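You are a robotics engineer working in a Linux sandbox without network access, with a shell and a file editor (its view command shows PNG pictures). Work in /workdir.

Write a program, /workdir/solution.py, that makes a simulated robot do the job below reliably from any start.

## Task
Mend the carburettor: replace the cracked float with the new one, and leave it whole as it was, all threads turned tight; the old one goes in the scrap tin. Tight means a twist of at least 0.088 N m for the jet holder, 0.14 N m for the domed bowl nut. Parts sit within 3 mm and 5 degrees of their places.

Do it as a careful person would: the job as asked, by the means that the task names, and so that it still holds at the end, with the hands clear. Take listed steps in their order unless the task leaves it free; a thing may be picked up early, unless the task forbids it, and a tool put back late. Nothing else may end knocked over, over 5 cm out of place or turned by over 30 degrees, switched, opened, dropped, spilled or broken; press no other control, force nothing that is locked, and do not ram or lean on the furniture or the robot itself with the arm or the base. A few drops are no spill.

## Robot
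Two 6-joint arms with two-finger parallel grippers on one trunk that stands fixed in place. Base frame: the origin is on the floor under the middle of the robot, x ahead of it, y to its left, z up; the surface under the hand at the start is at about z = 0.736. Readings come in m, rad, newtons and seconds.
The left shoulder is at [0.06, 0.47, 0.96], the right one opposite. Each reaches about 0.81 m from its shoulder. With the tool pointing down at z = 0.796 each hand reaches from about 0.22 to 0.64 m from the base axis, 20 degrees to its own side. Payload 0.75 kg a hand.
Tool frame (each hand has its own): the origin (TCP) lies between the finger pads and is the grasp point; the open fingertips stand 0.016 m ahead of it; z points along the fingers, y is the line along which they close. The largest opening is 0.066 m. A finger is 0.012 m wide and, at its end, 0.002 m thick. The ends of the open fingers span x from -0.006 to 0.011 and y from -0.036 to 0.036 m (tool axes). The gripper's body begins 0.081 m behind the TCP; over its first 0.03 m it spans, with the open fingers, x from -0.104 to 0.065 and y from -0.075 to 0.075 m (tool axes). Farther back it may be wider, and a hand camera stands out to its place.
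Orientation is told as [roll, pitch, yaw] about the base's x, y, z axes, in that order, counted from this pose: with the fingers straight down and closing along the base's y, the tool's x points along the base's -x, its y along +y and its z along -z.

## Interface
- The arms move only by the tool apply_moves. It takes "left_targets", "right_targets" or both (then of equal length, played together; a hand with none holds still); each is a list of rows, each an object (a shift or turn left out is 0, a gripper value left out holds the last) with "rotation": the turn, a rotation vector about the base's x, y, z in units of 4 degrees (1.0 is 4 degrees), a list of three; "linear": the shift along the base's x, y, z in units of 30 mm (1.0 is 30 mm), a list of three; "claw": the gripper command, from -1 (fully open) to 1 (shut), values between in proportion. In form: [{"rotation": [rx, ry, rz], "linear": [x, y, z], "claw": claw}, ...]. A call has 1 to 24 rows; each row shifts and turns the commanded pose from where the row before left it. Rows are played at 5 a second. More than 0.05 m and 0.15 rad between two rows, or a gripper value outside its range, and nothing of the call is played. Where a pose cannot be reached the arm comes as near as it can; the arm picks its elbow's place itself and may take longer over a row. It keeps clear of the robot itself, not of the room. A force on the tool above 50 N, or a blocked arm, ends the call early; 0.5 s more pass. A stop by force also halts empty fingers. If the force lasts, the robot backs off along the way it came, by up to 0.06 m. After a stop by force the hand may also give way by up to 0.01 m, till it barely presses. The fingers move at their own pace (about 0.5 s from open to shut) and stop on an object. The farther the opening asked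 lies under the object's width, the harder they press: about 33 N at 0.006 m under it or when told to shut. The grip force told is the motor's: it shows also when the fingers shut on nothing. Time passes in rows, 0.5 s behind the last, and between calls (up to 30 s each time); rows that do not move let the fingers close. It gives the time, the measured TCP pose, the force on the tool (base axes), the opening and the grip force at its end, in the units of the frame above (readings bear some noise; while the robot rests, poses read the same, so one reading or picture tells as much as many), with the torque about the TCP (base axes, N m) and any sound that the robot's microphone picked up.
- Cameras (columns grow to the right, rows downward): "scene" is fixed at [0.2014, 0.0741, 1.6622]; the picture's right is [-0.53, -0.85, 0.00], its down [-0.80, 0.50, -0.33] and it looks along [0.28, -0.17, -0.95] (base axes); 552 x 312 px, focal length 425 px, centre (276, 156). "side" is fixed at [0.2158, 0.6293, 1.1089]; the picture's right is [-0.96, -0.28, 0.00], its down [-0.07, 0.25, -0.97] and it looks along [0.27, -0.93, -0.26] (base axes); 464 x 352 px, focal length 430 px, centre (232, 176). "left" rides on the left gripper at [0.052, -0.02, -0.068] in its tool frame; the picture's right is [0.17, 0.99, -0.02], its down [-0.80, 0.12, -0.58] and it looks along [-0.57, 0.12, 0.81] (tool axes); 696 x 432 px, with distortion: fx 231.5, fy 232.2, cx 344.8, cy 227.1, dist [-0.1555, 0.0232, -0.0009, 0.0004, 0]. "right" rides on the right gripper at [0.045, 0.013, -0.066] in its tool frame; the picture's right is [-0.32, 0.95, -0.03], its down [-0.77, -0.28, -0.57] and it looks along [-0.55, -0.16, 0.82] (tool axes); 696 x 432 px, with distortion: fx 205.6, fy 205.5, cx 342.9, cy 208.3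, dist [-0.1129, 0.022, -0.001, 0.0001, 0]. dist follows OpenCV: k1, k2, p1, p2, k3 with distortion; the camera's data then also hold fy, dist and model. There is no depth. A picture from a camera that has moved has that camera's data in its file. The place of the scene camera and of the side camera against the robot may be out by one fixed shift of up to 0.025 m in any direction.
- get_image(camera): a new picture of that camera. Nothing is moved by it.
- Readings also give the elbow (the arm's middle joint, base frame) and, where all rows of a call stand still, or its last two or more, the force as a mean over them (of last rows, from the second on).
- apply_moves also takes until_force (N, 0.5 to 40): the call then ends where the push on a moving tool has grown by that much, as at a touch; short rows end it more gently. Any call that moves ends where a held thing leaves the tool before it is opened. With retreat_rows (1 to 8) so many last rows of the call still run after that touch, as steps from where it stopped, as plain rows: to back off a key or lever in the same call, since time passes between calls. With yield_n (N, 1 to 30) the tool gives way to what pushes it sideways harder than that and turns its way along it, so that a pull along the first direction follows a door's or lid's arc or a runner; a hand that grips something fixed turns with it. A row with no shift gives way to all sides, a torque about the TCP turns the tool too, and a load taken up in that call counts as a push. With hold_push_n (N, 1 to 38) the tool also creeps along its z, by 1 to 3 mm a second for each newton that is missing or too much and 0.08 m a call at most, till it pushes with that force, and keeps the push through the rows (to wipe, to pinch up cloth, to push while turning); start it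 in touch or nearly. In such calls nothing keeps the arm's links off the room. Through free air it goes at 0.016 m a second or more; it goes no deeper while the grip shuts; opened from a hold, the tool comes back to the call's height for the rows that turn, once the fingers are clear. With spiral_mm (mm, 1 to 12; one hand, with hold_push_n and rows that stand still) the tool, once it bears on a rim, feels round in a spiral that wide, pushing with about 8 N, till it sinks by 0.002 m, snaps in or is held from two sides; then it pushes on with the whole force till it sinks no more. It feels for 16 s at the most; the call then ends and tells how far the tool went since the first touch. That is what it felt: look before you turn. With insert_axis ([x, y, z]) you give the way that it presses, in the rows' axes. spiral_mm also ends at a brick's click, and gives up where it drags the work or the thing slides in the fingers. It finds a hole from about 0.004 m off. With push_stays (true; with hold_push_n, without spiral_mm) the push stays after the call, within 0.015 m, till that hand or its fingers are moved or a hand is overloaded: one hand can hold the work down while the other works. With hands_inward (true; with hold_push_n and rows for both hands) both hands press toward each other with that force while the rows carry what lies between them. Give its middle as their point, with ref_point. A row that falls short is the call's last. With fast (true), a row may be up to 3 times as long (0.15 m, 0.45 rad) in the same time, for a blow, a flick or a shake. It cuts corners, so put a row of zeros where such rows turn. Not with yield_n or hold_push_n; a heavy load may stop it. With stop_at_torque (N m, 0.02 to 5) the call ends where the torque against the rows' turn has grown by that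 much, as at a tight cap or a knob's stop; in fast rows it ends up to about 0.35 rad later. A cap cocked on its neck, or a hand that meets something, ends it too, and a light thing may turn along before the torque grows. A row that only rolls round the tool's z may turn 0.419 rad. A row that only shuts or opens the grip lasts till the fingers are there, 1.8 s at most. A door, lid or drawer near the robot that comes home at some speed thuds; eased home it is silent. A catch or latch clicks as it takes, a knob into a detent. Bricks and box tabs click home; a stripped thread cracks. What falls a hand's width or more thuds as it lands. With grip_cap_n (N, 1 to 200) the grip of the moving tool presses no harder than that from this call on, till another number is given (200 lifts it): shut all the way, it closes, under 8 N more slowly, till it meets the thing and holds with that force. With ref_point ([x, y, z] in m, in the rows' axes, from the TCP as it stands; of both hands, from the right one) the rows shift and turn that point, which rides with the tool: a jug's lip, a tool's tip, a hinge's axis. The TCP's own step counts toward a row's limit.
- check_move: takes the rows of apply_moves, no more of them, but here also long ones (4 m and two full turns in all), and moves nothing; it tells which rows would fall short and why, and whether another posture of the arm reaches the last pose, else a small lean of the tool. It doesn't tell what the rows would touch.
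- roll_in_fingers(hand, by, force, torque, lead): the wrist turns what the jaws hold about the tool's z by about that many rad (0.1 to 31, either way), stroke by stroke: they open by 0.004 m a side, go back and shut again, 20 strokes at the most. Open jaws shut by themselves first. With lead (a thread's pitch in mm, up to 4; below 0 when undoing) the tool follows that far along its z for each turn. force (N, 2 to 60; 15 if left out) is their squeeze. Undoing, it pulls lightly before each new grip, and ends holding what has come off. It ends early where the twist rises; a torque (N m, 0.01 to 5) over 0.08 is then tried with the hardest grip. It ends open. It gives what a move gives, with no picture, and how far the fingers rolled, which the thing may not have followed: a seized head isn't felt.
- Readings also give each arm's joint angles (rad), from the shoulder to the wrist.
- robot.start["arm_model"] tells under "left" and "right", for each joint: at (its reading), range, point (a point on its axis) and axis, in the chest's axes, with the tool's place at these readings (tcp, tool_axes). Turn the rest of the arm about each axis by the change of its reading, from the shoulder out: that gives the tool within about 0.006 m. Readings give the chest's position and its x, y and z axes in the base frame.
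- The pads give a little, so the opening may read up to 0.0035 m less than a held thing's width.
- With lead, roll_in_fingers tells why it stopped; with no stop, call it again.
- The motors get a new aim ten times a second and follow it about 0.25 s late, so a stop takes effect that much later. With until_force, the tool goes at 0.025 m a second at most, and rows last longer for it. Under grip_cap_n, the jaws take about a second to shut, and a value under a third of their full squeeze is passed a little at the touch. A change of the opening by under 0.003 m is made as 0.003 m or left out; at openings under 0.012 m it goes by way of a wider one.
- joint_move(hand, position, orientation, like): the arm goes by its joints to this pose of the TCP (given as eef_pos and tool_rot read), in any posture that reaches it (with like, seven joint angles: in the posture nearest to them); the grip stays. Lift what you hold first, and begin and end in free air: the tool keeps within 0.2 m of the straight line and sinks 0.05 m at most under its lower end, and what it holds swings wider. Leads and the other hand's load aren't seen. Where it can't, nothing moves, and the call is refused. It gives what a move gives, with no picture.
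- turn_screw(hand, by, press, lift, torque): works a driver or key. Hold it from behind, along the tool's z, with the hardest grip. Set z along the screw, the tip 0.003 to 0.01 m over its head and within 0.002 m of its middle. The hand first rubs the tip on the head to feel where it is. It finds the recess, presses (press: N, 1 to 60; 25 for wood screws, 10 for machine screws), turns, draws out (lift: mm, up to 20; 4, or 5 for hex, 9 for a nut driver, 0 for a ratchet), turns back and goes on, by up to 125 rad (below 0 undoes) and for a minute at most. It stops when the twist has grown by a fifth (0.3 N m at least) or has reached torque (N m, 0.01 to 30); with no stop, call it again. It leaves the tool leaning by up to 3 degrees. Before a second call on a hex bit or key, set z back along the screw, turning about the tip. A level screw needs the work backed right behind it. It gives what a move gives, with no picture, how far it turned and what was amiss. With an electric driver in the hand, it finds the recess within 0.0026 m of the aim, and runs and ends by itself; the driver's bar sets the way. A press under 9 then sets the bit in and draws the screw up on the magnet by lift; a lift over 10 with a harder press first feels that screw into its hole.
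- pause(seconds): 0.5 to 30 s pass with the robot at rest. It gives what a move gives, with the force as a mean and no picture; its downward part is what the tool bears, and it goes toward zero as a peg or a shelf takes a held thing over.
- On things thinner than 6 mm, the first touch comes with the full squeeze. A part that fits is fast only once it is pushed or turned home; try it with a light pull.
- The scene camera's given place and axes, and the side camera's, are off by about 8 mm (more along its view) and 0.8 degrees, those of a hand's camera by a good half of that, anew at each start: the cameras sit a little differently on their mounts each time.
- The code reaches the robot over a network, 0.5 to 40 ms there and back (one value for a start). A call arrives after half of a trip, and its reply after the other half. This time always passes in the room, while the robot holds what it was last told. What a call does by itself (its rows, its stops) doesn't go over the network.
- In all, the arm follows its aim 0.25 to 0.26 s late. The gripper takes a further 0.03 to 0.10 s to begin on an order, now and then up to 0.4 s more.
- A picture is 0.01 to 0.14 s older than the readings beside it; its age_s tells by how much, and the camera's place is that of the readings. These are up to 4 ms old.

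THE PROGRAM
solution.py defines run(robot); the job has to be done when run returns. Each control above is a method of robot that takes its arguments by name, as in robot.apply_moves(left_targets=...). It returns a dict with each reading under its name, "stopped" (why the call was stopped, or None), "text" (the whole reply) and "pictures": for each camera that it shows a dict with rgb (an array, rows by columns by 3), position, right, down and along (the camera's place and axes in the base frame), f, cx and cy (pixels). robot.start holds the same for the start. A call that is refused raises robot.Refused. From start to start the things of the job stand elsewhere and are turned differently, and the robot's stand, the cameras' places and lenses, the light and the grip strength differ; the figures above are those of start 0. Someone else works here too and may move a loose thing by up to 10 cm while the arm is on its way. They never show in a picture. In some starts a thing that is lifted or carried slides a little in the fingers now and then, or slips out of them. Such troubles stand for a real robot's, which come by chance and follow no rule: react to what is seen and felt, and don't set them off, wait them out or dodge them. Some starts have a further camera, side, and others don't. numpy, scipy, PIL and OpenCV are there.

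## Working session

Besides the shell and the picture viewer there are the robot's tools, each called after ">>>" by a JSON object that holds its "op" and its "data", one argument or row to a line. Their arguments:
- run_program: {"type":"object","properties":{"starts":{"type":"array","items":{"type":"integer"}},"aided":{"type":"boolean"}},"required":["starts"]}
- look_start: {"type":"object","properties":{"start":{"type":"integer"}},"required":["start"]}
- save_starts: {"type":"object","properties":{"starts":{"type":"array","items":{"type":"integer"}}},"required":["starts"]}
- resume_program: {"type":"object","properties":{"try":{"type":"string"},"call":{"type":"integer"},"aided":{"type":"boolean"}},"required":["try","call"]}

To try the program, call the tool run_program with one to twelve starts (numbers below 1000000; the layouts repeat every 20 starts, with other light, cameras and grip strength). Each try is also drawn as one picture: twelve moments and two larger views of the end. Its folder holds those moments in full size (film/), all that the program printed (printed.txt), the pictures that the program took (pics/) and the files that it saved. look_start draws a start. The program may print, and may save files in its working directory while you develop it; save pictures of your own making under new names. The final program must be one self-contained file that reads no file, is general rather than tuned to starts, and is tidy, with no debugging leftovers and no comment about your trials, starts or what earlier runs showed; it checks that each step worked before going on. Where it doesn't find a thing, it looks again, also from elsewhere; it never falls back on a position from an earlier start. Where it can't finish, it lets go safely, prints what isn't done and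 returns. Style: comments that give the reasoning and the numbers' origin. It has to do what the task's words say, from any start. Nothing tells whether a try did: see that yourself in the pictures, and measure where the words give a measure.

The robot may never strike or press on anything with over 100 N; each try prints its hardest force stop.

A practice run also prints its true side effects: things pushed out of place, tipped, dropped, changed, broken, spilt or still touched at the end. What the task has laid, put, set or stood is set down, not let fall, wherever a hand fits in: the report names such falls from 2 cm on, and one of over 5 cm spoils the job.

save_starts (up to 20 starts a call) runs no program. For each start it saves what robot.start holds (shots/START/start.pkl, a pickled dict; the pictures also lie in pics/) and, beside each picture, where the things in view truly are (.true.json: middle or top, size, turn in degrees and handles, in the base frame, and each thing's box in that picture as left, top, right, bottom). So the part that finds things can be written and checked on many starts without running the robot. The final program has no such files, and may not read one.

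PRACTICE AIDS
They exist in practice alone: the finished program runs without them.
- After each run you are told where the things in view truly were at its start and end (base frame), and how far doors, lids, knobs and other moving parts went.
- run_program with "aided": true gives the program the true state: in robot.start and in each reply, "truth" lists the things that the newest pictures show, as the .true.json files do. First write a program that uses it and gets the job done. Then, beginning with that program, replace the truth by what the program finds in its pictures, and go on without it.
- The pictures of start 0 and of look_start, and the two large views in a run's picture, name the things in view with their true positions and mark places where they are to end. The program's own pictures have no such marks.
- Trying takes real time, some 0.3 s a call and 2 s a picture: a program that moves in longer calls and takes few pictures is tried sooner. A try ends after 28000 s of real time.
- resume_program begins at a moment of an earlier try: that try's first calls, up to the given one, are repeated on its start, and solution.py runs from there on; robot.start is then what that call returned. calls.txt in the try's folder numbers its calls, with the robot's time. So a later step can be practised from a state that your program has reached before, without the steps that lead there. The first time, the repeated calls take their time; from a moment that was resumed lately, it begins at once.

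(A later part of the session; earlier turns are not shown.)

```bash
cd /workdir && cat src/10_core.py src/20_arm.py
```

```text
import contextlib
import itertools

import cv2
import numpy as np
from scipy import ndimage
from scipy.linalg import block_diag
from scipy.optimize import least_squares
from scipy.sparse import coo_matrix
from scipy.sparse.csgraph import connected_components
from scipy.spatial.transform import Rotation

UP = np.array([0.0, 0.0, 1.0])
LEVEL = np.array([1.0, 1.0, 0.0])           # keeps the level part of a vector
FINGERS_DOWN = np.diag([-1.0, 1.0, -1.0])   # tool axes at roll = pitch = yaw = 0
MOVING = [0, 1, 3, 4, 5, 6]                 # the third of the seven listed joints is fixed
TIP = 0.014                                 # fingertips ahead of the TCP, as the hand cameras show them
FULL_OPENING = 0.066                        # robot's data
TABLE_ABOUT = 0.736                         # robot's data; only a first guess, the cameras measure it


class Trouble(Exception):
    """A step that could not be done, even after its retries."""


class Mishap(Trouble):
    """Something went wrong that a fresh look and another try may put right."""


def turn(vector):
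    return cv2.Rodrigues(np.asarray(vector, float))[0]


def turn_between(start, end):
    return Rotation.from_matrix(end @ start.T).as_rotvec()


def norm(vector):
    return np.linalg.norm(vector, axis=-1)


def unit(vector):
    return vector / norm(vector)[..., None]


# ---------------------------------------------------------------- geometry

class Kinematics:
    """The chain described by robot.start["arm_model"], in the base frame."""

    def __init__(self, start, side):
        model = start["arm_model"][side]
        chest, chest_axes = np.array(start["chest position"]), np.array(start["chest axes"])
        # The left arm counts its three twisting joints the other way; turned round, both arms work alike.
        self.signs = np.array([-1, 1, 1, -1, 1, -1]) if side == "left" else np.ones(6)
        self.rest = self.signs * np.array(model["at"])[MOVING]
        self.limits = np.array(model["range"])[MOVING]
        self.points = chest + np.array(model["point"])[MOVING] @ chest_axes
        self.axes = self.signs[:, None] * unit(np.array(model["axis"])[MOVING] @ chest_axes)
        self.tcp = chest + np.array(model["tcp"]) @ chest_axes
        self.tool = Rotation.from_matrix((np.array(model["tool_axes"]) @ chest_axes).T).as_matrix()
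        self.shoulder, self.origin = self.points[1], np.zeros(3)

    def move(self, shift):
        """Shift the whole chain; origin keeps where the frame of the readings then lies."""
        self.points, self.tcp, self.origin = self.points + shift, self.tcp + shift, self.origin + shift

    def chain(self, q):
        """TCP position, tool axes and Jacobian at the joint angles q."""
        R, t, axes, points = np.eye(3), np.zeros(3), [], []
        for axis, point, angle in zip(self.axes, self.points, q - self.rest):
            axes.append(R @ axis)
            points.append(R @ point + t)
            step = turn(axis * angle)
            t, R = t + R @ (point - step @ point), R @ step
        p, axes = R @ self.tcp + t, np.array(axes)
        return p, R @ self.tool, np.vstack([np.cross(axes, p - np.array(points)).T, axes.T])

    def pose(self, q):
        return self.chain(q)[:2]

    def allows(self, q):
        """Whether these angles are in range and clear of the straight wrist, where the arm would flip."""
        return bool(np.all((q > self.limits[:, 0]) & (q < self.limits[:, 1])) and q[4] > 0.15)

    def solve(self, p, R, seed):
        """Joint angles nearest to seed for a pose, or None where it is out of reach."""
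        q = np.array(seed, float)
        for _ in range(40):
            at, axes, J = self.chain(q)
            error = np.r_[p - at, turn_between(axes, R)]
            if np.abs(error).max() < 1e-6:
                return q
            step = np.linalg.solve(J.T @ J + 1e-6 * np.eye(6), J.T @ error)
            q += step * min(1.0, 0.4 / np.abs(step).max())
            q[2] = max(q[2], 0.01)          # the elbow never bends backwards
        return None

    def posture(self, p, R):
        """Joint angles for a pose with the elbow up and the wrist unflipped, or None."""
        heading = np.arctan2(*(p - self.shoulder)[1::-1])
        across = R[:, 1] @ turn(UP * heading)
        return self.solve(p, R, [heading, 0.4, 1.4, 0.0, 1.3, np.arctan2(across[0], across[1])])


class View:
    """A picture with its camera's place (C) and axes (columns of R: right, down, along)."""

    def __init__(self, picture):
        self.rgb = picture["rgb"]
        self.K = np.array([[picture["f"], 0, picture["cx"]],
                           [0, picture.get("fy", picture["f"]), picture["cy"]], [0, 0, 1.0]])
        self.dist = np.array(picture.get("dist", np.zeros(5)), float)
        self.C = np.array(picture["position"], float)
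        axes = np.array([picture["right"], picture["down"], picture["along"]])
        self.R = Rotation.from_matrix(axes.T).as_matrix()

    def project(self, points):
        """Pixels of points; those behind or far beside the lens land outside the picture."""
        local = (np.asarray(points) - self.C) @ self.R
        depth = np.maximum(local[..., 2], 1e-4)
        x, y = local[..., 0] / depth, local[..., 1] / depth
        k1, k2, p1, p2, k3 = self.dist
        # Past the angle where it stops growing, the lens polynomial would fold points back into the picture.
        trial = np.linspace(0, 9, 91)
        widest = trial[1 + trial * (3 * k1 + trial * (5 * k2 + trial * 7 * k3)) < 0.1].min(initial=9.0)
        r2 = np.minimum(x * x + y * y, widest)
        gain = 1 + r2 * (k1 + r2 * (k2 + r2 * k3))
        u = x * gain + 2 * p1 * x * y + p2 * (r2 + 2 * x * x)
        v = y * gain + p1 * (r2 + 2 * y * y) + 2 * p2 * x * y
        pixels = np.stack([u, v], -1) * np.diag(self.K)[:2] + self.K[:2, 2]
        return np.where((r2 < widest)[..., None], pixels, -1000.0)

    def undistort(self, pixels):
        pixels = np.array(pixels, float).reshape(-1, 1, 2)
        return cv2.undistortPointsIter(pixels, self.K, self.dist, None, None, (3, 60, 1e-9))[:, 0]

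    def rays(self, pixels):
        flat = self.undistort(pixels)
        return unit(np.c_[flat, np.ones(len(flat))] @ self.R.T)

    def on_level(self, pixels, z):
        rays = self.rays(pixels)
        return self.C + rays * (z - self.C[2]) / rays[:, 2:]

# ---------------------------------------------------------------- one arm

class Arm:
    """One arm, moved in joint space so that each joint's friction can be allowed for.

    q and R are the true joint angles and tool axes: the readings plus the calibrated offsets.
    p is the point that is steered: between the fingertips, or the underside of what they hold.
    """

    # How far each joint trails its aim (rad): half the hysteresis seen when it is swept to and fro.
    PLAY = np.array([0.003, 0.014, 0.006, 0.003, 0.002, 0.002])
    # The aims' lead (rad) in the middle of the play, which gravity sets: the centimetre that the tool hangs low.
    SAG = np.array([0, -0.02, -0.006, 0, 0, 0])
    # Joint travel (rad) that counts as one unit of cost in a fine correction; the sticky shoulder is spared.
    EASE = np.array([0.02, 0.004, 0.02, 0.008, 0.012, 0.03])
    # Shift of the aims (rad) for one more newton straight down, from the arm's stiffness of about 1.5 N/mm.
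    PRESS = np.array([0, 0.001, 0.0014, 0, 0, 0])

    def __init__(self, robot, side):
        self.robot, self.side = robot, side
        self.kin = Kinematics(robot.start, side)
        self.offsets, self.table = np.zeros(6), None
        self.point = np.zeros(3)
        self.take(robot.start)
        self.aim = self.motors              # what the motors are told, as joint angles
        self.slack = np.zeros(6)            # -1..1: on which side of its play each joint stands
        self.trail = []                     # each free move of the joints, and how far their aims then led
        self.sag = self.SAG.copy()
        camera = View(robot.start["pictures"][side])
        self.mount = self.R.T @ (camera.C - self.p), self.R.T @ camera.R
        self.top_ray = self.R.T @ camera.rays([(camera.K[0, 2], 0)])[0]
        self.carry(None)

    def take(self, reply):
        """Keep the readings of a reply."""
        read = {key[len(self.side) + 1:]: value for key, value in reply.items()
                if key.startswith(self.side + "_")}
        coarse = self.kin.signs * np.array(read["joint angles"])[MOVING]
        # The pose is told to 0.1 mm, finer than the joint angles are.
        axes = Rotation.from_euler("xyz", read["tool_rot"]).as_matrix() @ FINGERS_DOWN
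        fine = self.kin.solve(self.kin.origin + read["eef_pos"], axes, coarse)
        self.motors = coarse if fine is None else fine
        self.q = self.motors + self.offsets
        self.tcp, self.R = self.kin.pose(self.q)
        self.p = self.tcp + self.R @ self.point
        self.width, self.squeeze = read["gripper_width"], read["grip_force"]
        self.force, self.moment = np.array(read["contact_force"]), np.array(read["moment"])
        self.reply = reply
        DEV.took(self)  #dev
        return reply

    def shift_frame(self, shift):
        self.kin.move(shift)
        self.take(self.reply)

    def carry(self, part):
        """From now on steer this part, which the fingers have centred between them (None: the fingertips)."""
        self.load, self.held_width = part, self.width
        self.point = UP * TIP if part is None else self.R.T @ (part.place - self.tcp) * [1, 0, 1]
        self.p = self.tcp + self.R @ self.point

    def look(self):
        view = View(self.robot.get_image(camera=self.side)["pictures"][self.side])
        view.motors = self.motors
        view.C, view.R = self.tcp + self.R @ self.mount[0], self.R @ self.mount[1]
        solids = [self.tcp + corners @ self.R.T for corners in finger_solids(self.width)]
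        if self.load:
            solids.append(self.p + circles([(self.load.radius + 0.002, h) for h in (0, self.load.height)]))
        view.hidden = cover(view, solids)
        DEV.view(view, self)  #dev
        return view

    def stand_back(self, R, drop, margin):
        """The shift of the hand that brings into view what lies drop below it, and margin all round."""
        lens, ray, back = R @ (self.mount[0] - self.point), R @ self.top_ray, unit(R[:, 0] * LEVEL)
        nearest = lens - ray * (lens[2] + drop) / ray[2]
        return back * max(margin - nearest @ back, 0)

    def attitude(self, place, spin=0.0, lean=0.0):
        """Tool axes over a place. At spin 0 the fingers close across the arm and lean points them outward;
        they always close along a level line, so a part keeps level under any spin."""
        heading = np.arctan2(*(place - self.kin.shoulder)[1::-1])
        return turn(UP * (heading + spin)) @ turn([0, -lean, 0]) @ FINGERS_DOWN

    def upright(self):
        return turn(np.cross(self.R[:, 2], -UP)) @ self.R

    def posture(self, p, R):
        return self.kin.posture(p - R @ self.point, R)

    def within_reach(self, p, R, bend):
        """The point, drawn in toward the shoulder till the elbow keeps that bend (rad)."""
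        for _ in range(150):
            q = self.posture(p, R)
            if q is not None and q[2] > bend:
                break
            p = p - 0.002 * unit((p - self.kin.shoulder) * LEVEL)
        return p

    def play(self, steps, opening=None, rest=1, **options):
        """Play rows for each step of the joints' aims, then rest rows, and check that the load is still held."""
        if not all(self.kin.allows(self.aim + sum(steps[:n + 1])) for n in range(len(steps))):
            raise Trouble("the %s arm would leave its joints' range" % self.side)
        rows, start, (p, R) = [], self.motors, self.kin.pose(self.aim)
        for step in steps:
            self.aim = self.aim + step
            self.slack = np.clip(self.slack + step / self.PLAY, -1, 1)
            p_next, R_next = self.kin.pose(self.aim)
            shift, rotation = p_next - p, turn_between(R, R_next)
            parts = int(max(norm(shift) / 0.048, norm(rotation) / (0.3 if "fast" in options else 0.145))) + 1
            rows += [{"linear": (shift / parts / 0.03).tolist(),
                      "rotation": (np.degrees(rotation) / parts / 4).tolist()} for _ in range(parts)]
            p, R = p_next, R_next
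        rows += [{"linear": [0, 0, 0]} for _ in range(rest)]
        if opening is not None:
            rows[0]["claw"] = float(np.clip(1 - 2 * opening / FULL_OPENING, -1, 1))
        for first in range(0, len(rows), 24):
            targets = {self.side + "_targets": rows[first:first + 24]}
            if self.take(self.robot.apply_moves(**targets, **options))["stopped"]:
                break
        stopped = self.reply["stopped"] or np.abs(self.aim - self.motors).max() > 0.3
        if stopped:                         # the sum of the rows no longer tells the aim
            DEV.note("STOP", stopped)  #dev
            self.aim, self.slack = self.motors + self.sag, np.zeros(6)
            self.refresh()
        elif abs(self.force[2]) < 4.5:
            self.trail.append((self.motors - start, self.aim - self.motors))
        if self.load and self.width < self.held_width - 0.003:      # more than a hexagon's corners make
            part, part.place = self.load, self.p.copy()
            self.carry(None)
            raise Mishap("the %s slipped out of the fingers" % part.name)
        if stopped:
            raise Mishap("the %s arm was stopped on its way" % self.side)

    def jump(self, aim):
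        """Go by the joints. The order is absolute, so it also ends any drift in the sum of the rows."""
        p, R = self.kin.pose(aim)
        angles = Rotation.from_matrix(R @ FINGERS_DOWN).as_euler("xyz")
        like = np.insert(self.kin.signs * aim, 2, 0)
        self.take(self.robot.joint_move(hand=self.side, position=(p - self.kin.origin).tolist(),
                                        orientation=angles.tolist(), like=like.tolist()))
        self.aim, self.slack = aim, np.clip(self.slack + (aim - self.aim) / self.PLAY, -1, 1)

    def refresh(self):
        """Make sure of the aim, and learn from the moves so far where each joint's mid-play lies."""
        with contextlib.suppress(self.robot.Refused):
            self.jump(self.aim)
        for joint, (moves, leads) in enumerate(np.transpose(self.trail)):
            sides = leads[moves > 0.001], leads[moves < -0.001]
            if min(map(len, sides)) >= 3:
                self.sag[joint] = np.mean([np.median(side) for side in sides])

    def glide(self, p, R, pace=0.02, **options):
        """Go in a straight line, pace metres a row; the wrist rolls the way that stays in its range."""
        goal = self.posture(p, R)
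        if goal is None:
            raise Trouble("the %s arm cannot reach %s" % (self.side, np.round(p, 3)))
        roll = goal[5] - self.q[5]
        shift, swing = p - self.p, turn_between(self.R, R @ turn(-roll * UP))
        count = int(max(norm(shift) / pace, (norm(swing) + abs(roll)) / 0.135)) + 1
        steps, q, slack = [], self.q, self.slack
        for part in np.arange(1, count + 1) / count:
            axes = turn(part * swing) @ self.R @ turn(part * roll * UP)
            last, q = q, self.kin.solve(self.p + part * shift - axes @ self.point, axes, q)
            if q is None:
                raise Trouble("the %s arm has no straight way to %s" % (self.side, np.round(p, 3)))
            # A joint that reverses gets its play taken up as it sets off.
            before, slack = slack, np.clip(slack + (q - last) / (0.6 * self.PLAY), -1, 1)
            steps.append(q - last + self.PLAY * (slack - before))
        self.play(steps, **options)

    def roll(self, angle, **options):
        """Turn the last joint alone; seen from above, a positive angle is clockwise and tightens."""
        pieces = int(abs(angle) / 2) + 1
        self.play(pieces * [np.r_[np.zeros(5), angle / pieces]], **options)

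    def nudge(self, shift, R):
        """One small correction that puts position before orientation (0.2 mm weighs as 0.25 degrees)."""
        J = self.kin.chain(self.q)[2]
        lead = J[:3] @ ((self.aim - self.motors - self.sag) * [1, 0, 1, 1, 1, 1]) * LEVEL
        if norm(lead) > 0.008:              # something holds the tool: about 3 N sideways is enough
            shift = shift - unit(lead) * max(shift @ unit(lead), 0)
        weight = np.repeat([1 / 0.0002, 1 / 0.0044], 3)
        J[:3] += np.cross(J[3:].T, self.p - self.tcp).T
        J, wish = J * weight[:, None], np.r_[shift, 0.4 * turn_between(self.R, R)] * weight
        self.play([np.linalg.solve(J.T @ J + np.diag(self.EASE ** -2), J.T @ wish)])

    def settle(self, p, R, within=0.0006, height=0.0015):
        """Correct by halves (whole corrections overshoot) until that near, sideways and in height."""
        for _ in range(25):
            error = p - self.p
            if (norm(error[:2]) < within and abs(error[2]) < max(height, within)
                    and norm(turn_between(self.R, R)) < max(0.012, 8 * within)):
                return True
            self.nudge(0.5 * error, R)
        return False

    def steady(self, **options):
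        """Rest with the shoulder's and elbow's aims near mid-play, where the motors' jitter cannot shift them."""
        self.play([(self.motors + self.sag - self.aim) * [0, 0.7, 0.5, 0, 0, 0]], rest=2, **options)

    def creep(self, p, R, step=0.002, limit=3.5):
        """Go up or down to p in small corrected steps. False if more than limit newtons resist."""
        way, dragging, resisted = np.sign(p[2] - self.p[2]), [2.0], 0
        # First wind the shoulder's aim through its play, or the elbow would swing the hand sideways.
        start, wind = self.q[1], self.PLAY[1] * (1 + way * self.slack[1])
        for _ in range(6 if wind > 0.002 else 0):
            self.play([np.eye(6)[1] * -way * wind])
            wind = 0.004
            if abs(self.q[1] - start) > 0.0008 or -way * self.force[2] > 5:
                break
        for _ in range(int(2 * abs(p[2] - self.p[2]) / step) + 40):
            error, before = p - self.p, self.p[2]
            if way * error[2] < 0.0005:
                return True
            stride = min(step * np.clip(1.6 - norm(error[:2]) / 0.0012, 0.4, 1), max(0.7 * abs(error[2]), 0.0008))
            self.nudge(0.5 * error * LEVEL + way * stride * UP, R)
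            push = -way * self.force[2]
            if way * (self.p[2] - before) > 0.0008:
                dragging.append(min(push, 5.0))                 # what friction alone makes the force read
            excess = push - np.median(dragging)
            resisted = resisted + 1 if excess > limit else 0
            if resisted >= 2 or excess > 2.5 * limit:
                break
        return False

    def bear(self, force):
        """Take all strain off what the tool rests on or grips, then press straight down with about that force."""
        self.play([self.motors + self.sag + self.PRESS * force - self.aim])
        self.slack, start = np.zeros(6), self.p[2]
        for _ in range(6):
            missing = force - self.force[2]
            if abs(missing) < 2 or abs(self.p[2] - start) > 0.0008:
                break
            self.play([self.PRESS * np.clip(missing, -6, 6)])

    def twist(self):
        """The torque against a tightening turn, as the mean of three readings."""
        readings = []
        for _ in range(3):
            self.play([])
            readings.append(self.moment[2])
        return np.mean(readings)

    def grip(self, force):
        self.play([], opening=0, rest=4, grip_cap_n=force)

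    def release(self, opening):
        self.carry(None)
        self.play([], opening=opening, rest=2)
```

```bash
cd /workdir && cat src/30_calib.py src/40_vision.py src/50_parts.py
```

```text
# ---------------------------------------------------------------- self-calibration

def feature_tracks(views):
    """View number, point number and undistorted place of SIFT points that three or more views agree on."""
    sift = cv2.SIFT_create(1500, contrastThreshold=0.006, edgeThreshold=12, enable_precise_upscale=True)
    places, looks = [], []
    for view in views:
        grey = cv2.cvtColor(view.rgb, cv2.COLOR_RGB2GRAY)
        keys, descriptors = sift.detectAndCompute(grey, (~view.hidden).astype(np.uint8))
        places.append(view.undistort([key.pt for key in keys]))
        looks.append(np.sqrt(descriptors / descriptors.sum(1, keepdims=True)))
    first = np.cumsum([0] + [len(flat) for flat in places])
    links = []
    for i, j in itertools.combinations(range(len(views)), 2):
        gap = 1 - looks[i] @ looks[j].T
        nearest = np.partition(gap, 1, axis=1)
        a = np.flatnonzero(nearest[:, 0] < 0.62 * nearest[:, 1])      # Lowe's ratio, squared
        b = gap[a].argmin(1)
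        if len(a) >= 20:
            _, fits = cv2.findEssentialMat(places[i][a], places[j][b], np.eye(3), cv2.RANSAC, 0.99, 0.004)
            if fits is not None and fits.sum() >= 16:
                links += zip(first[i] + a[fits[:, 0] > 0], first[j] + b[fits[:, 0] > 0])
    if len(links) < 200:
        raise Trouble("the hand camera shows too little detail to calibrate the arm")
    graph = coo_matrix((np.ones(len(links)), tuple(np.array(links).T)), shape=(first[-1],) * 2)
    track = connected_components(graph, directed=False)[1]
    seen_in = np.repeat(np.arange(len(views)), np.diff(first))
    counts = np.zeros((track.max() + 1, len(views)))
    np.add.at(counts, (track, seen_in), 1)
    keep = ((counts.sum(1) >= 3) & (counts.max(1) == 1))[track]
    return seen_in[keep], np.unique(track[keep], return_inverse=True)[1], np.vstack(places)[keep]


def meet(origins, rays, groups):
    """For each group of rays, the point nearest to all of them."""
    across = np.eye(3) - rays[:, :, None] * rays[:, None, :]
    A, b = np.zeros((groups.max() + 1, 3, 3)) + 1e-9 * np.eye(3), np.zeros((groups.max() + 1, 3, 1))
    np.add.at(A, groups, across)
    np.add.at(b, groups, across @ origins[:, :, None])
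    return np.linalg.solve(A, b)[:, :, 0]


class Landmarks:
    """Feature points seen in several views, and what they say about the cameras' poses."""

    def __init__(self, views):
        self.views = views
        cam, point, flat = feature_tracks(views)
        C, R = np.array([v.C for v in views])[cam], np.array([v.R for v in views])[cam]
        rays = unit(np.einsum("nij,nj->ni", R, np.c_[flat, np.ones(len(flat))]))
        sight = meet(C, rays, point)[point] - C
        # Keep points 0.12 to 0.9 m away whose rays meet within the 6 degrees that the readings may be off.
        odd = (np.sum(unit(sight) * rays, 1) < np.cos(0.1)) | (norm(sight) < 0.12) | (norm(sight) > 0.9)
        keep = np.bincount(point, odd)[point] == 0
        self.cam, self.flat = cam[keep], flat[keep]
        self.point = np.unique(point[keep], return_inverse=True)[1]
        self.X = meet(C[keep], rays[keep], self.point)

    def equations(self, tolerance):
        """Normal equations in each camera's shift and turn, the points eliminated (Schur complement)."""
        views, cam, point, n = self.views, self.cam, self.point, len(self.views)
        C, R = np.array([v.C for v in views])[cam], np.array([v.R for v in views])[cam]
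        to_pixels = views[0].K[0, 0] / (1 + 0.25 * np.sum(self.flat ** 2, 1))     # the lens shrinks the rim
        for _ in range(3):                                  # the points follow the cameras first
            sight = self.X[point] - C
            local = np.einsum("nji,nj->ni", R, sight)
            seen = local[:, :2] / local[:, 2:]
            miss = (seen - self.flat) * to_pixels[:, None]
            weight = 1 / 0.3 / np.hypot(1, norm(miss) / tolerance)                # SIFT is good to 0.3 px
            lens = np.dstack([np.tile(np.eye(2), (len(cam), 1, 1)), -seen])
            JX = lens @ R.transpose(0, 2, 1) * (weight * to_pixels / local[:, 2])[:, None, None]
            JC = np.dstack([-JX, np.cross(JX, sight[:, None])])
            r = (miss * weight[:, None])[:, :, None]
            U, gC = np.zeros((n, 6, 6)), np.zeros((n, 6, 1))
            V, gX = np.zeros((len(self.X), 3, 3)) + 100 * np.eye(3), np.zeros((len(self.X), 3, 1))
            for total, index, A, B in ((U, cam, JC, JC), (gC, cam, JC, r), (V, point, JX, JX), (gX, point, JX, r)):
                np.add.at(total, index, A.transpose(0, 2, 1) @ B)
            self.X = self.X - np.linalg.solve(V, gX)[:, :, 0]
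        self.miss = np.median(norm(miss))
        W = np.zeros((len(self.X), n, 6, 3))
        W[point, cam] = JC.transpose(0, 2, 1) @ JX
        W = W.reshape(len(self.X), 6 * n, 3)
        WV = W @ np.linalg.inv(V)
        return block_diag(*U) - np.tensordot(WV, W, ([0, 2], [0, 2])), gC.ravel() - (WV @ gX).sum(0)[:, 0]


def level_grid(low, high, step, z):
    """Points of a level plane; rows run along x and columns along y."""
    x, y = np.meshgrid(np.arange(low[0], high[0], step), np.arange(low[1], high[1], step), indexing="ij")
    return np.dstack([x, y, np.full_like(x, z)])


def blur(image, sigma):
    return cv2.GaussianBlur(np.asarray(image, np.float32), (0, 0), sigma)


def grain(views, grid):
    """Each view's wood grain laid onto a level grid, the others' mean, and how well the two agree locally."""
    def near(image):
        return cv2.blur(image, (17, 17))

    layers = []
    for view in views:
        pixels = view.project(grid).astype(np.float32)
        shade = np.log(cv2.remap(cv2.cvtColor(view.rgb, cv2.COLOR_RGB2GRAY), pixels, None, cv2.INTER_LINEAR) + 5.0)
        free = cv2.erode(cv2.remap((~view.hidden).astype(np.uint8), pixels, None, cv2.INTER_NEAREST), np.ones((9, 9)))
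        fine = (blur(shade, 0.8) - blur(shade, 2.2)) * free          # leaves out the arm's soft shadows
        layers.append(fine / np.sqrt(near(fine * fine) + 1e-6))
    layers = np.array(layers)
    others = (layers.sum(0) - layers) / np.maximum((layers != 0).sum(0) - 1, 1).astype(np.float32)
    agreement = [near(a * b) / np.sqrt(near(a * a) * near(b * b) + 0.01) * (a != 0) for a, b in zip(layers, others)]
    return layers, others, np.array(agreement)


def grain_equations(views, grid):
    """Normal equations in each camera's shift and turn that bring the table's grain to match."""
    layers, others, agreement = grain(views, grid)
    weights = np.clip((agreement - 0.45) / 0.35, 0, 1) / 5          # about 5 cells share one sample of noise
    used = (weights > 0).sum(0) >= 2
    weights, residuals, J = weights[:, used], layers[:, used], []
    residuals = residuals - (weights * residuals).sum(0) / weights.sum(0)
    for view, other in zip(views, others):
        sight = grid[used] - view.C
        slope = np.dstack(np.gradient(other, grid[1, 0, 0] - grid[0, 0, 0]))[used]
        push = np.c_[slope, -np.sum(slope * sight[:, :2], 1) / sight[:, 2]]
        J.append(-np.c_[push, np.cross(sight, push)])
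    weighted = [j * w[:, None] for j, w in zip(J, weights)]
    shared = np.hstack(weighted) / np.sqrt(weights.sum(0))[:, None]
    H = block_diag(*[a.T @ j for a, j in zip(weighted, J)]) - shared.T @ shared
    return H, np.concatenate([r @ a for a, r in zip(weighted, residuals)])


def calibrate(arm, views):
    """Find the joints' zero offsets, the camera's mount and the table's height from one hand's views.

    The unknowns x are 6 offsets, the mount's shift and turn, the table's height and, for each view,
    a small shift and turn that stand for the readings' noise. Their spreads follow the robot's data.
    Feature points (mostly on the leaflet) tie the views together; the level table gives the vertical.
    """
    n = len(views)
    # The gripper rides with the camera: besides the fingers, it is what stays dark in most views.
    brightness = np.percentile([view.rgb.max(2) for view in views], 60, axis=0)
    gripper = ndimage.binary_dilation(views[0].hidden | (brightness < 0.5 * np.percentile(brightness, 75)), iterations=5)
    for view in views:
        view.hidden = gripper
    spread = np.r_[0.003, 0.02, 0.02, [0.06] * 3, [0.006] * 6, 10, ([2e-4] * 3 + [8e-4] * 3) * n]
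    x = np.zeros(len(spread))
    places = np.array([view.C[:2] for view in views])
    corners = places.min(0) - [0.02, 0.15], places.max(0) + [0.28, 0.15]

    def mount(x):
        return arm.mount[0] + x[6:9], turn(x[9:12]) @ arm.mount[1]

    def cameras(x):
        place, axes = mount(x)
        poses = [(*arm.kin.pose(view.motors + x[:6]), e) for view, e in zip(views, x[13:].reshape(n, 6))]
        return (np.array([p + R @ place + e[:3] for p, R, e in poses]),
                np.array([turn(e[3:]) @ R @ axes for p, R, e in poses]))

    def match(z):
        return np.maximum(grain(views, level_grid(*corners, 0.003, z))[2] - 0.4, 0).sum()

    landmarks = Landmarks(views)
    for sweep in range(26):
        C, R = cameras(x)
        for view, place, axes in zip(views, C, R):
            view.C, view.R = place, axes
        M = np.c_[np.zeros((6 * n, 13)), np.eye(6 * n)]         # how the cameras move with x
        for k in range(12):
            C2, R2 = cameras(x + 1e-5 * (np.arange(len(x)) == k))
            M[:, k] = np.c_[C2 - C, Rotation.from_matrix(R2 @ R.transpose(0, 2, 1)).as_rotvec()].ravel() / 1e-5
        H, g = landmarks.equations(max(0.4, 8 * 0.7 ** sweep))  # the tolerance for outliers narrows
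        H, g = M.T @ H @ M + np.diag(spread ** -2.0), g @ M + x / spread ** 2
        if sweep == 12:
            x[12] = max(TABLE_ABOUT + np.arange(-0.036, 0.041, 0.004), key=match)
        if sweep >= 12:
            M[2::6, 12] = -1                                    # a higher table is the same as lower cameras
            H_table, g_table = grain_equations(views, level_grid(*corners, 0.002, x[12]))
            H, g = H + M.T @ H_table @ M, g + g_table @ M
        x = x - np.linalg.solve(H, g)
        DEV.sweep(sweep, x, H)  #dev
    DEV.calibrated(arm, x, landmarks, H)  #dev
    if landmarks.miss > 0.8:
        raise Trouble("the calibration of the %s arm does not fit its pictures" % arm.side)
    arm.offsets, arm.mount, arm.table = x[:6], mount(x), x[12]
    arm.take(arm.reply)


# ---------------------------------------------------------------- finding things

# Slices through a finger, measured in the hand camera: z, least x, greatest x, thickness.
FINGER = [(0.0155, -0.003, 0.009, 0.005), (0.0, -0.008, 0.014, 0.016), (-0.02, -0.014, 0.019, 0.030),
          (-0.04, -0.020, 0.024, 0.040), (-0.06, -0.026, 0.026, 0.045)]


def tint(view, a, b):
    """Log ratio of two colour channels: it does not change with the light's strength."""
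    return np.log((view.rgb[..., a] + np.float32(12)) / (view.rgb[..., b] + np.float32(12)))


def contrasts(rgb):
    """Log brightness and two tints; the tints count more, because shadows do not change them."""
    red, green, blue = np.moveaxis(np.log(rgb + np.float32(12)), 2, 0)
    return np.dstack([green, 2.5 * (red - green), 2.5 * (blue - green)])


def sample(image, pixels):
    pixels = np.asarray(pixels, np.float32)
    return cv2.remap(image, pixels, None, cv2.INTER_LINEAR, borderValue=(np.nan,) * 4)


def laid(views, images, grid):
    """The views' mean of some measure over a grid of points, and how many views see each point."""
    layers = np.array([sample(np.where(v.hidden, np.float32(np.nan), i), v.project(grid)) for v, i in zip(views, images)])
    seen = np.isfinite(layers).sum(0)
    return (np.nansum(layers, 0) / np.maximum(seen, 1)).astype(np.float32), seen


def ring_mean(image, inner, outer):
    reach = np.arange(-int(outer), int(outer) + 1)
    radius = np.hypot(reach[:, None], reach)
    kernel = ((radius >= inner) & (radius <= outer)).astype(np.float32)
    return cv2.filter2D(image, -1, kernel / kernel.sum())


def find_carburettor(views, table):
    """The washer's place: a warm spot (brass, red) amid bare steel, 0.137 m above a blue foot."""
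    step, low, high = 0.002, (0.2, -0.35), (0.62, 0.35)
    warmth = [tint(view, 0, 2) for view in views]
    blue, _ = laid(views, [np.clip(-w / 0.25, 0, 1) for w in warmth], level_grid(low, high, step, table + 0.01))
    best = (0, None)
    for z in table + np.arange(0.119, 0.156, 0.006):
        grid = level_grid(low, high, step, z)
        warm, seen = laid(views, [np.clip(w, 0.1, 1.0) for w in warmth], grid)
        spot = np.maximum(ring_mean(warm, 0, 0.009 / step) - ring_mean(warm, 0.015 / step, 0.022 / step), 0)
        score = spot * np.minimum(ring_mean(blue, 0.02 / step, 0.05 / step) / 0.1, 1) * (seen >= 3)
        if score.max() > best[0]:
            best = score.max(), grid.reshape(-1, 3)[score.argmax()]
            DEV.score(score)  #dev
    return best


def best_rectangle(image, grid, allowed, size, weight):
    """Score, centre and yaw of the rectangle that fits a plan best; weight is told the distance outside its sides."""
    step, best = grid[1, 0, 0] - grid[0, 0, 0], (-1, None, 0)
    reach = step * int((norm(size) / 2 + 0.012) / step)
    cells = level_grid((-reach, -reach), (reach + step / 2,) * 2, step, 0)
    for yaw in np.radians(np.arange(0, 180, 3)):
        kernel = weight(outside(cells, 0, yaw, size))
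        score = np.where(allowed, cv2.filter2D(image, -1, kernel / np.abs(kernel).sum()), -1)
        if score.max() > best[0]:
            best = score.max(), grid.reshape(-1, 3)[score.argmax()], yaw
    return best


def outside(points, centre, yaw, size):
    """How far points lie outside a rectangle (negative within)."""
    return (np.abs((points - centre) @ turn(UP * yaw)) - size / 2)[..., :2].max(-1)


def find_tin(views, centre, radius, size):
    """Score (up to 1), centre and yaw of the red rectangle within radius of centre."""
    redness = [tint(view, 0, 1) for view in views]
    # Most of a picture is wood, and the tin's tint is 0.3 or more above the wood's.
    wood = np.percentile(np.hstack([red[~view.hidden][::20] for red, view in zip(redness, views)]), 65)
    redness = [np.clip((red - np.float32(wood + 0.2)) / 0.1, -1, 1) for red in redness]
    grid = level_grid(centre[:2] - radius - 0.08, centre[:2] + radius + 0.08, 0.002, centre[2])
    # Under the tin, the pictures are red both at the foot's and at the rim's height.
    red = np.minimum(laid(views, redness, grid)[0], laid(views, redness, grid + UP * size[2])[0])
    return best_rectangle(red, grid, norm(grid - centre) <= radius, size,
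                          lambda beyond: np.where(beyond < 0, 1.0, -0.5 * (beyond < 0.01)))


class Plan:
    """The table seen from straight above, pieced together from one hand's views."""

    STEP = 0.002

    def __init__(self, views, level):
        self.views, self.grid = views, level_grid((0.1, -0.75), (0.7, 0.75), self.STEP, level)
        layers = np.sort([sample(np.where(view.hidden[..., None], np.float32(np.nan), view.rgb),
                                 view.project(self.grid)) for view in views], axis=0)
        # A brightish one of the views at each point is free of the arm's moving shadow.
        rgb = np.take_along_axis(layers, np.isfinite(layers).sum(0, keepdims=True) * 3 // 5, 0)[0]
        self.colour = contrasts(cv2.medianBlur(np.nan_to_num(rgb).astype(np.uint8), 7))     # without the planks' seams

    def board(self, near, size):
        """Centre, yaw and size of the parts board, found by its outline."""
        outline = np.minimum(norm(cv2.morphologyEx(self.colour, cv2.MORPH_GRADIENT, np.ones((3, 3)))) / 0.16, 1)
        _, centre, yaw = best_rectangle(outline, self.grid, norm(self.grid - near) < 0.2, size,
                                        lambda beyond: np.where(abs(beyond) < 0.003, 1.0, -0.3 * (abs(beyond) < 0.012)))
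        return centre, yaw, size

    def room(self):
        """Points of the table, a centimetre apart, and how far each is from its edge and from all that is not wood."""
        # The top is where the views agree on the grain; the 17 cells of that test reach past its edge.
        agreed = blur(np.sort(grain(self.views, self.grid)[2], axis=0)[-2] > 0.45, 4) > 0.5
        regions = ndimage.label(ndimage.binary_erosion(agreed, iterations=12))[0]
        largest = regions == np.bincount(regions[regions > 0]).argmax()
        top = cv2.fillConvexPoly(np.zeros(largest.shape, np.uint8), cv2.convexHull(cv2.findNonZero(np.uint8(largest))), 1)
        odd = blur(self.colour, 2) - np.median(self.colour[largest], axis=0)
        wood = (top > 0) & (odd[..., 0] < 0.4) & (norm(odd[..., 1:]) < 0.3)
        room = ndimage.distance_transform_edt(np.pad(wood, 1))[1:-1, 1:-1] * self.STEP
        return self.grid[::5, ::5], room[::5, ::5]


def circles(rings, count=36):
    """Points of level circles given as (radius, height)."""
    angle = np.arange(count) * 2 * np.pi / count
    return np.vstack([np.c_[r * np.cos(angle), r * np.sin(angle), np.full(count, h)] for r, h in rings])


def cover(view, solids):
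    """Mask of what convex solids, given by their corners, hide in a view."""
    mask = np.zeros(view.rgb.shape[:2], np.uint8)
    for corners in solids:
        pixels = view.project(corners)
        pixels = pixels[pixels[:, 0] > -999].round().astype(np.int32)
        if len(pixels) > 2:
            cv2.fillConvexPoly(mask, cv2.convexHull(pixels), 1)
    return mask > 0


def finger_solids(width):
    """The two fingers in the tool frame, as short pieces because the lens bends straight edges."""
    slices = [np.array([(x, side * (width / 2 + y), z) for x in (x0, x1) for y in (-0.0005, thick)])
              for side in (-1, 1) for z, x0, x1, thick in FINGER]
    return [np.vstack(slices[n:n + 2]) for n in range(len(slices)) if (n + 1) % len(FINGER)]


def measure(view, quality):
    """A picture of one quality, scaled so that a clear edge is a step of about 1."""
    red, green, blue = np.moveaxis(np.log(blur(view.rgb, 0.6) + 12), 2, 0)
    image = {"red": lambda: (red - green) / 0.3,
             "brass": lambda: ((red + green) / 2 - blue) / 0.4,
             "not red": lambda: (2 * green - red - blue) / 0.6,
             "grey": lambda: (blue - red) / 0.2,
             "light": lambda: blue / 0.4,
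             "dark": lambda: -red / 0.4,
             "any": lambda: contrasts(blur(view.rgb, 0.6)) / 0.4}[quality]()
    image[view.hidden] = np.nan
    return image


ROUND = circles([(1, 0)], 48)


def silhouette(view, centres, rings, facing):
    """For solids of stacked rings at these centres: the outline's points and whether each one is used.

    facing is the range of the cosine between a point's outward direction and the way to the camera.
    """
    radius, height = np.transpose(rings)
    to_camera = view.C - centres
    toward = to_camera @ ROUND.T
    growth = to_camera[:, 2, None, None] / (to_camera[:, 2, None, None] - height)
    ring = np.argmax(growth * radius - (growth - 1) * toward[:, :, None], axis=2)
    points = centres[:, None] + radius[ring][:, :, None] * ROUND + height[ring][:, :, None] * UP
    cosine = toward / (norm(to_camera[:, :2])[:, None] + 1e-9)
    return points, (cosine >= facing[0]) & (cosine <= facing[1])


def search(views, rims, centre, radius, step=0.0012):
    """Places within radius of centre, and how well the rims fit the pictures there (0 to 1)."""
    places = level_grid(centre[:2] - radius, centre[:2] + radius, step, centre[2]).reshape(-1, 3)
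    places = places[norm(places - centre) <= radius]
    total, count = np.zeros((2, len(places)))
    for view, (rings, quality, facing) in itertools.product(views, rims):
        image = measure(view, quality)
        for some in np.array_split(np.arange(len(places)), len(places) // 8000 + 1):
            points, used = silhouette(view, places[some], rings, facing)
            points, used, outward = points[:, ::2], used[:, ::2], ROUND[::2] * 1.2 * step
            fall = sample(image, view.project(points - outward)) - sample(image, view.project(points + outward))
            fall = np.where(used, np.clip(norm(fall) - 0.15 if fall.ndim == 3 else fall, -1, 1), np.nan)
            total[some] += np.nansum(fall, 1) / np.maximum(used.sum(1), 1)
            count[some] += np.isfinite(fall).sum(1) / np.maximum(used.sum(1), 1)
    return places, total / np.maximum(count, len(rims) * max(0.7, 0.3 * len(views)))


def fit(views, rims, centre, spread, reach=0.003):
    """Move and widen the rims till they lie where the pictures fall off most steeply.

    spread tells how well x, y, z and the radius are known beforehand.
    Gives the centre and the share of the visible outline that lies on an edge.
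    """
    images = [[measure(view, quality) for _, quality, _ in rims] for view in views]
    x, spread = np.zeros(4), np.array(spread)
    for narrowing in (1, 0.7, 0.5, 0.35, 0.35):
        rows = []
        for view, pictures in zip(views, images):
            pixel = norm(centre - view.C) / view.K[0, 0]
            span = max(2.5, narrowing * reach / pixel)
            along = np.arange(-span - 1, span + 1.01, 0.125) * pixel
            for (rings, _, facing), image in zip(rims, pictures):
                (points,), (used,) = silhouette(view, (centre + x[:3])[None], rings, facing)
                line = sample(image, view.project(points[:, None] + (x[3] + along)[:, None] * ROUND[:, None]))
                fall = line[:, :-16] - line[:, 16:]
                fall = norm(fall) if fall.ndim == 3 else fall
                used = used & np.isfinite(fall[:, fall.shape[1] // 2])
                fall = np.nan_to_num(fall)
                edge = along[fall.argmax(1) + 8]
                sight = view.C - points
                J = np.c_[ROUND[:, :2], -np.sum(sight * ROUND, 1) / sight[:, 2], np.ones(len(ROUND))]
                rows.append(np.c_[J / pixel, (edge + J @ x) / pixel, np.clip(fall.max(1) / 0.6, 0, 1),
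                                  np.full(len(J), 0.4 * span)][used])
                DEV.rim(view, points[used], ROUND[used], x[3], edge[used], fall.max(1)[used], narrowing)  #dev
        rows = np.vstack(rows)
        J, (seen, strength, tolerance) = rows[:, :4], rows[:, 4:].T
        for _ in range(4):
            weight = (strength / (1 + ((seen - J @ x) / tolerance) ** 2)) ** 2
            x = np.linalg.solve(J.T * weight @ J + np.diag(spread ** -2.0), J.T * weight @ seen)
    DEV.fitted(x)  #dev
    return centre + x[:3], np.sum((np.abs(seen - J @ x) < 1.5) & (strength > 0.4)) / max(len(J), 8)
# ---------------------------------------------------------------- the carburettor's parts

# Sizes in mm at full scale, measured in the hand cameras; heights count from the carburettor's foot.
# The whole set is some percent larger or smaller at each start: the washer's height tells the factor.
WASHER_MIDDLE, STUD_TOP, NUT_TOP = 136.5, 146, 153.3
TIN_SIZE, TIN_FLOOR, BOARD_SIZE = np.array([105, 95, 25]), 4, np.array([218, 168, 8])

# A rim is (stacked rings as (radius, height), the quality that falls off outward, the arc that is used).
ALL, NEAR, FAR = (-1, 1), (-0.2, 1), (-1, 0.15)
GASKET = [([(29.7, 85)], "dark", NEAR), ([(25.5, 89.5)], "light", NEAR)]
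WASHER_EDGE = [([(10.3, -1.5), (10.3, 1.5)], "red", (-0.6, 1))]
STUD_RINGS = [(3, 137), (3, 144), (2.2, 145)]
FLOAT_RINGS = [(22, 0), (22.6, 1.5), (22.6, 15.5), (22, 17)]
BAFFLE_RINGS = [(18.8, 0), (18.8, 2.5)]
BOWL_RINGS = [(28.4, 0), (28, 38), (25.7, 44), (21, 48), (12, 50)]

# seat: height of the underside when fitted. width: across the gripped faces. hold: fingertips above the
# underside. rest: the same where they rest beside a small part. squeeze: N (the floats are thin and hollow).
# turns: of its thread till it is free. torque: N m, the task's least figure.
PARTS = {
    "domed nut": dict(seat=138, height=15, radius=8, width=14, hold=3, rest=0, squeeze=20, turns=5.5, torque=0.14,
                      rims=[([(7.5, 0), (7.5, 8), (6.3, 10.5), (4.8, 13), (2.2, 15)], "brass", ALL)]),
    "washer": dict(seat=135, height=3, radius=10.4, width=20.8, hold=0, rest=0, squeeze=10,
                   rims=[([(10.3, 0), (10.3, 3)], "red", ALL)]),
    "bowl": dict(seat=85, height=50, radius=28.5, width=56, hold=16, squeeze=20,
                 rims=[(BOWL_RINGS, "any", ALL), ([(3.3, 50)], "dark", ALL)]),
    "jet holder": dict(seat=117.5, height=9.3, radius=9.6, width=16.8, hold=3.5, rest=0, squeeze=20, turns=4, torque=0.088,
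                       rims=[([(8.8, 0), (8.8, 9.3)], "brass", ALL), ([(5, 9.3)], "dark", ALL)]),
    "baffle": dict(seat=107.5, height=10, radius=18.8, width=15.5, hold=4.5, rest=2.5, squeeze=20,
                   rims=[(BAFFLE_RINGS, "any", ALL), (BAFFLE_RINGS, "grey", ALL)]),
    "cracked float": dict(seat=88.5, height=17, radius=22.6, width=45.2, hold=8, squeeze=8,
                          rims=[(FLOAT_RINGS, "any", ALL), ([(8.2, 17)], "dark", ALL)]),
    "new float": dict(seat=88.5, height=17, radius=22.6, width=45.2, hold=8, squeeze=8,
                      rims=[(FLOAT_RINGS[2:], "light", ALL), ([(8.2, 17)], "dark", ALL)]),
}


def scaled(rims, mm):
    return [(np.array(rings) * mm, quality, facing) for rings, quality, facing in rims]


class Part:
    """A part in metres; place is the middle of its underside, on what holds it, home whether it is refitted."""

    def __init__(self, name, mm, seat, height, radius, width, hold, squeeze, rims, rest=None, turns=0, torque=0):
        self.name, self.squeeze, self.turns, self.torque, self.rims = name, squeeze, turns, torque, scaled(rims, mm)
        self.seat, self.height, self.radius, self.width, self.hold = np.array([seat, height, radius, width, hold]) * mm
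        self.opening = min(self.width + 0.014, FULL_OPENING)
        self.rest = None if rest is None else rest * mm
        self.place, self.on, self.home = None, "stud", False
```

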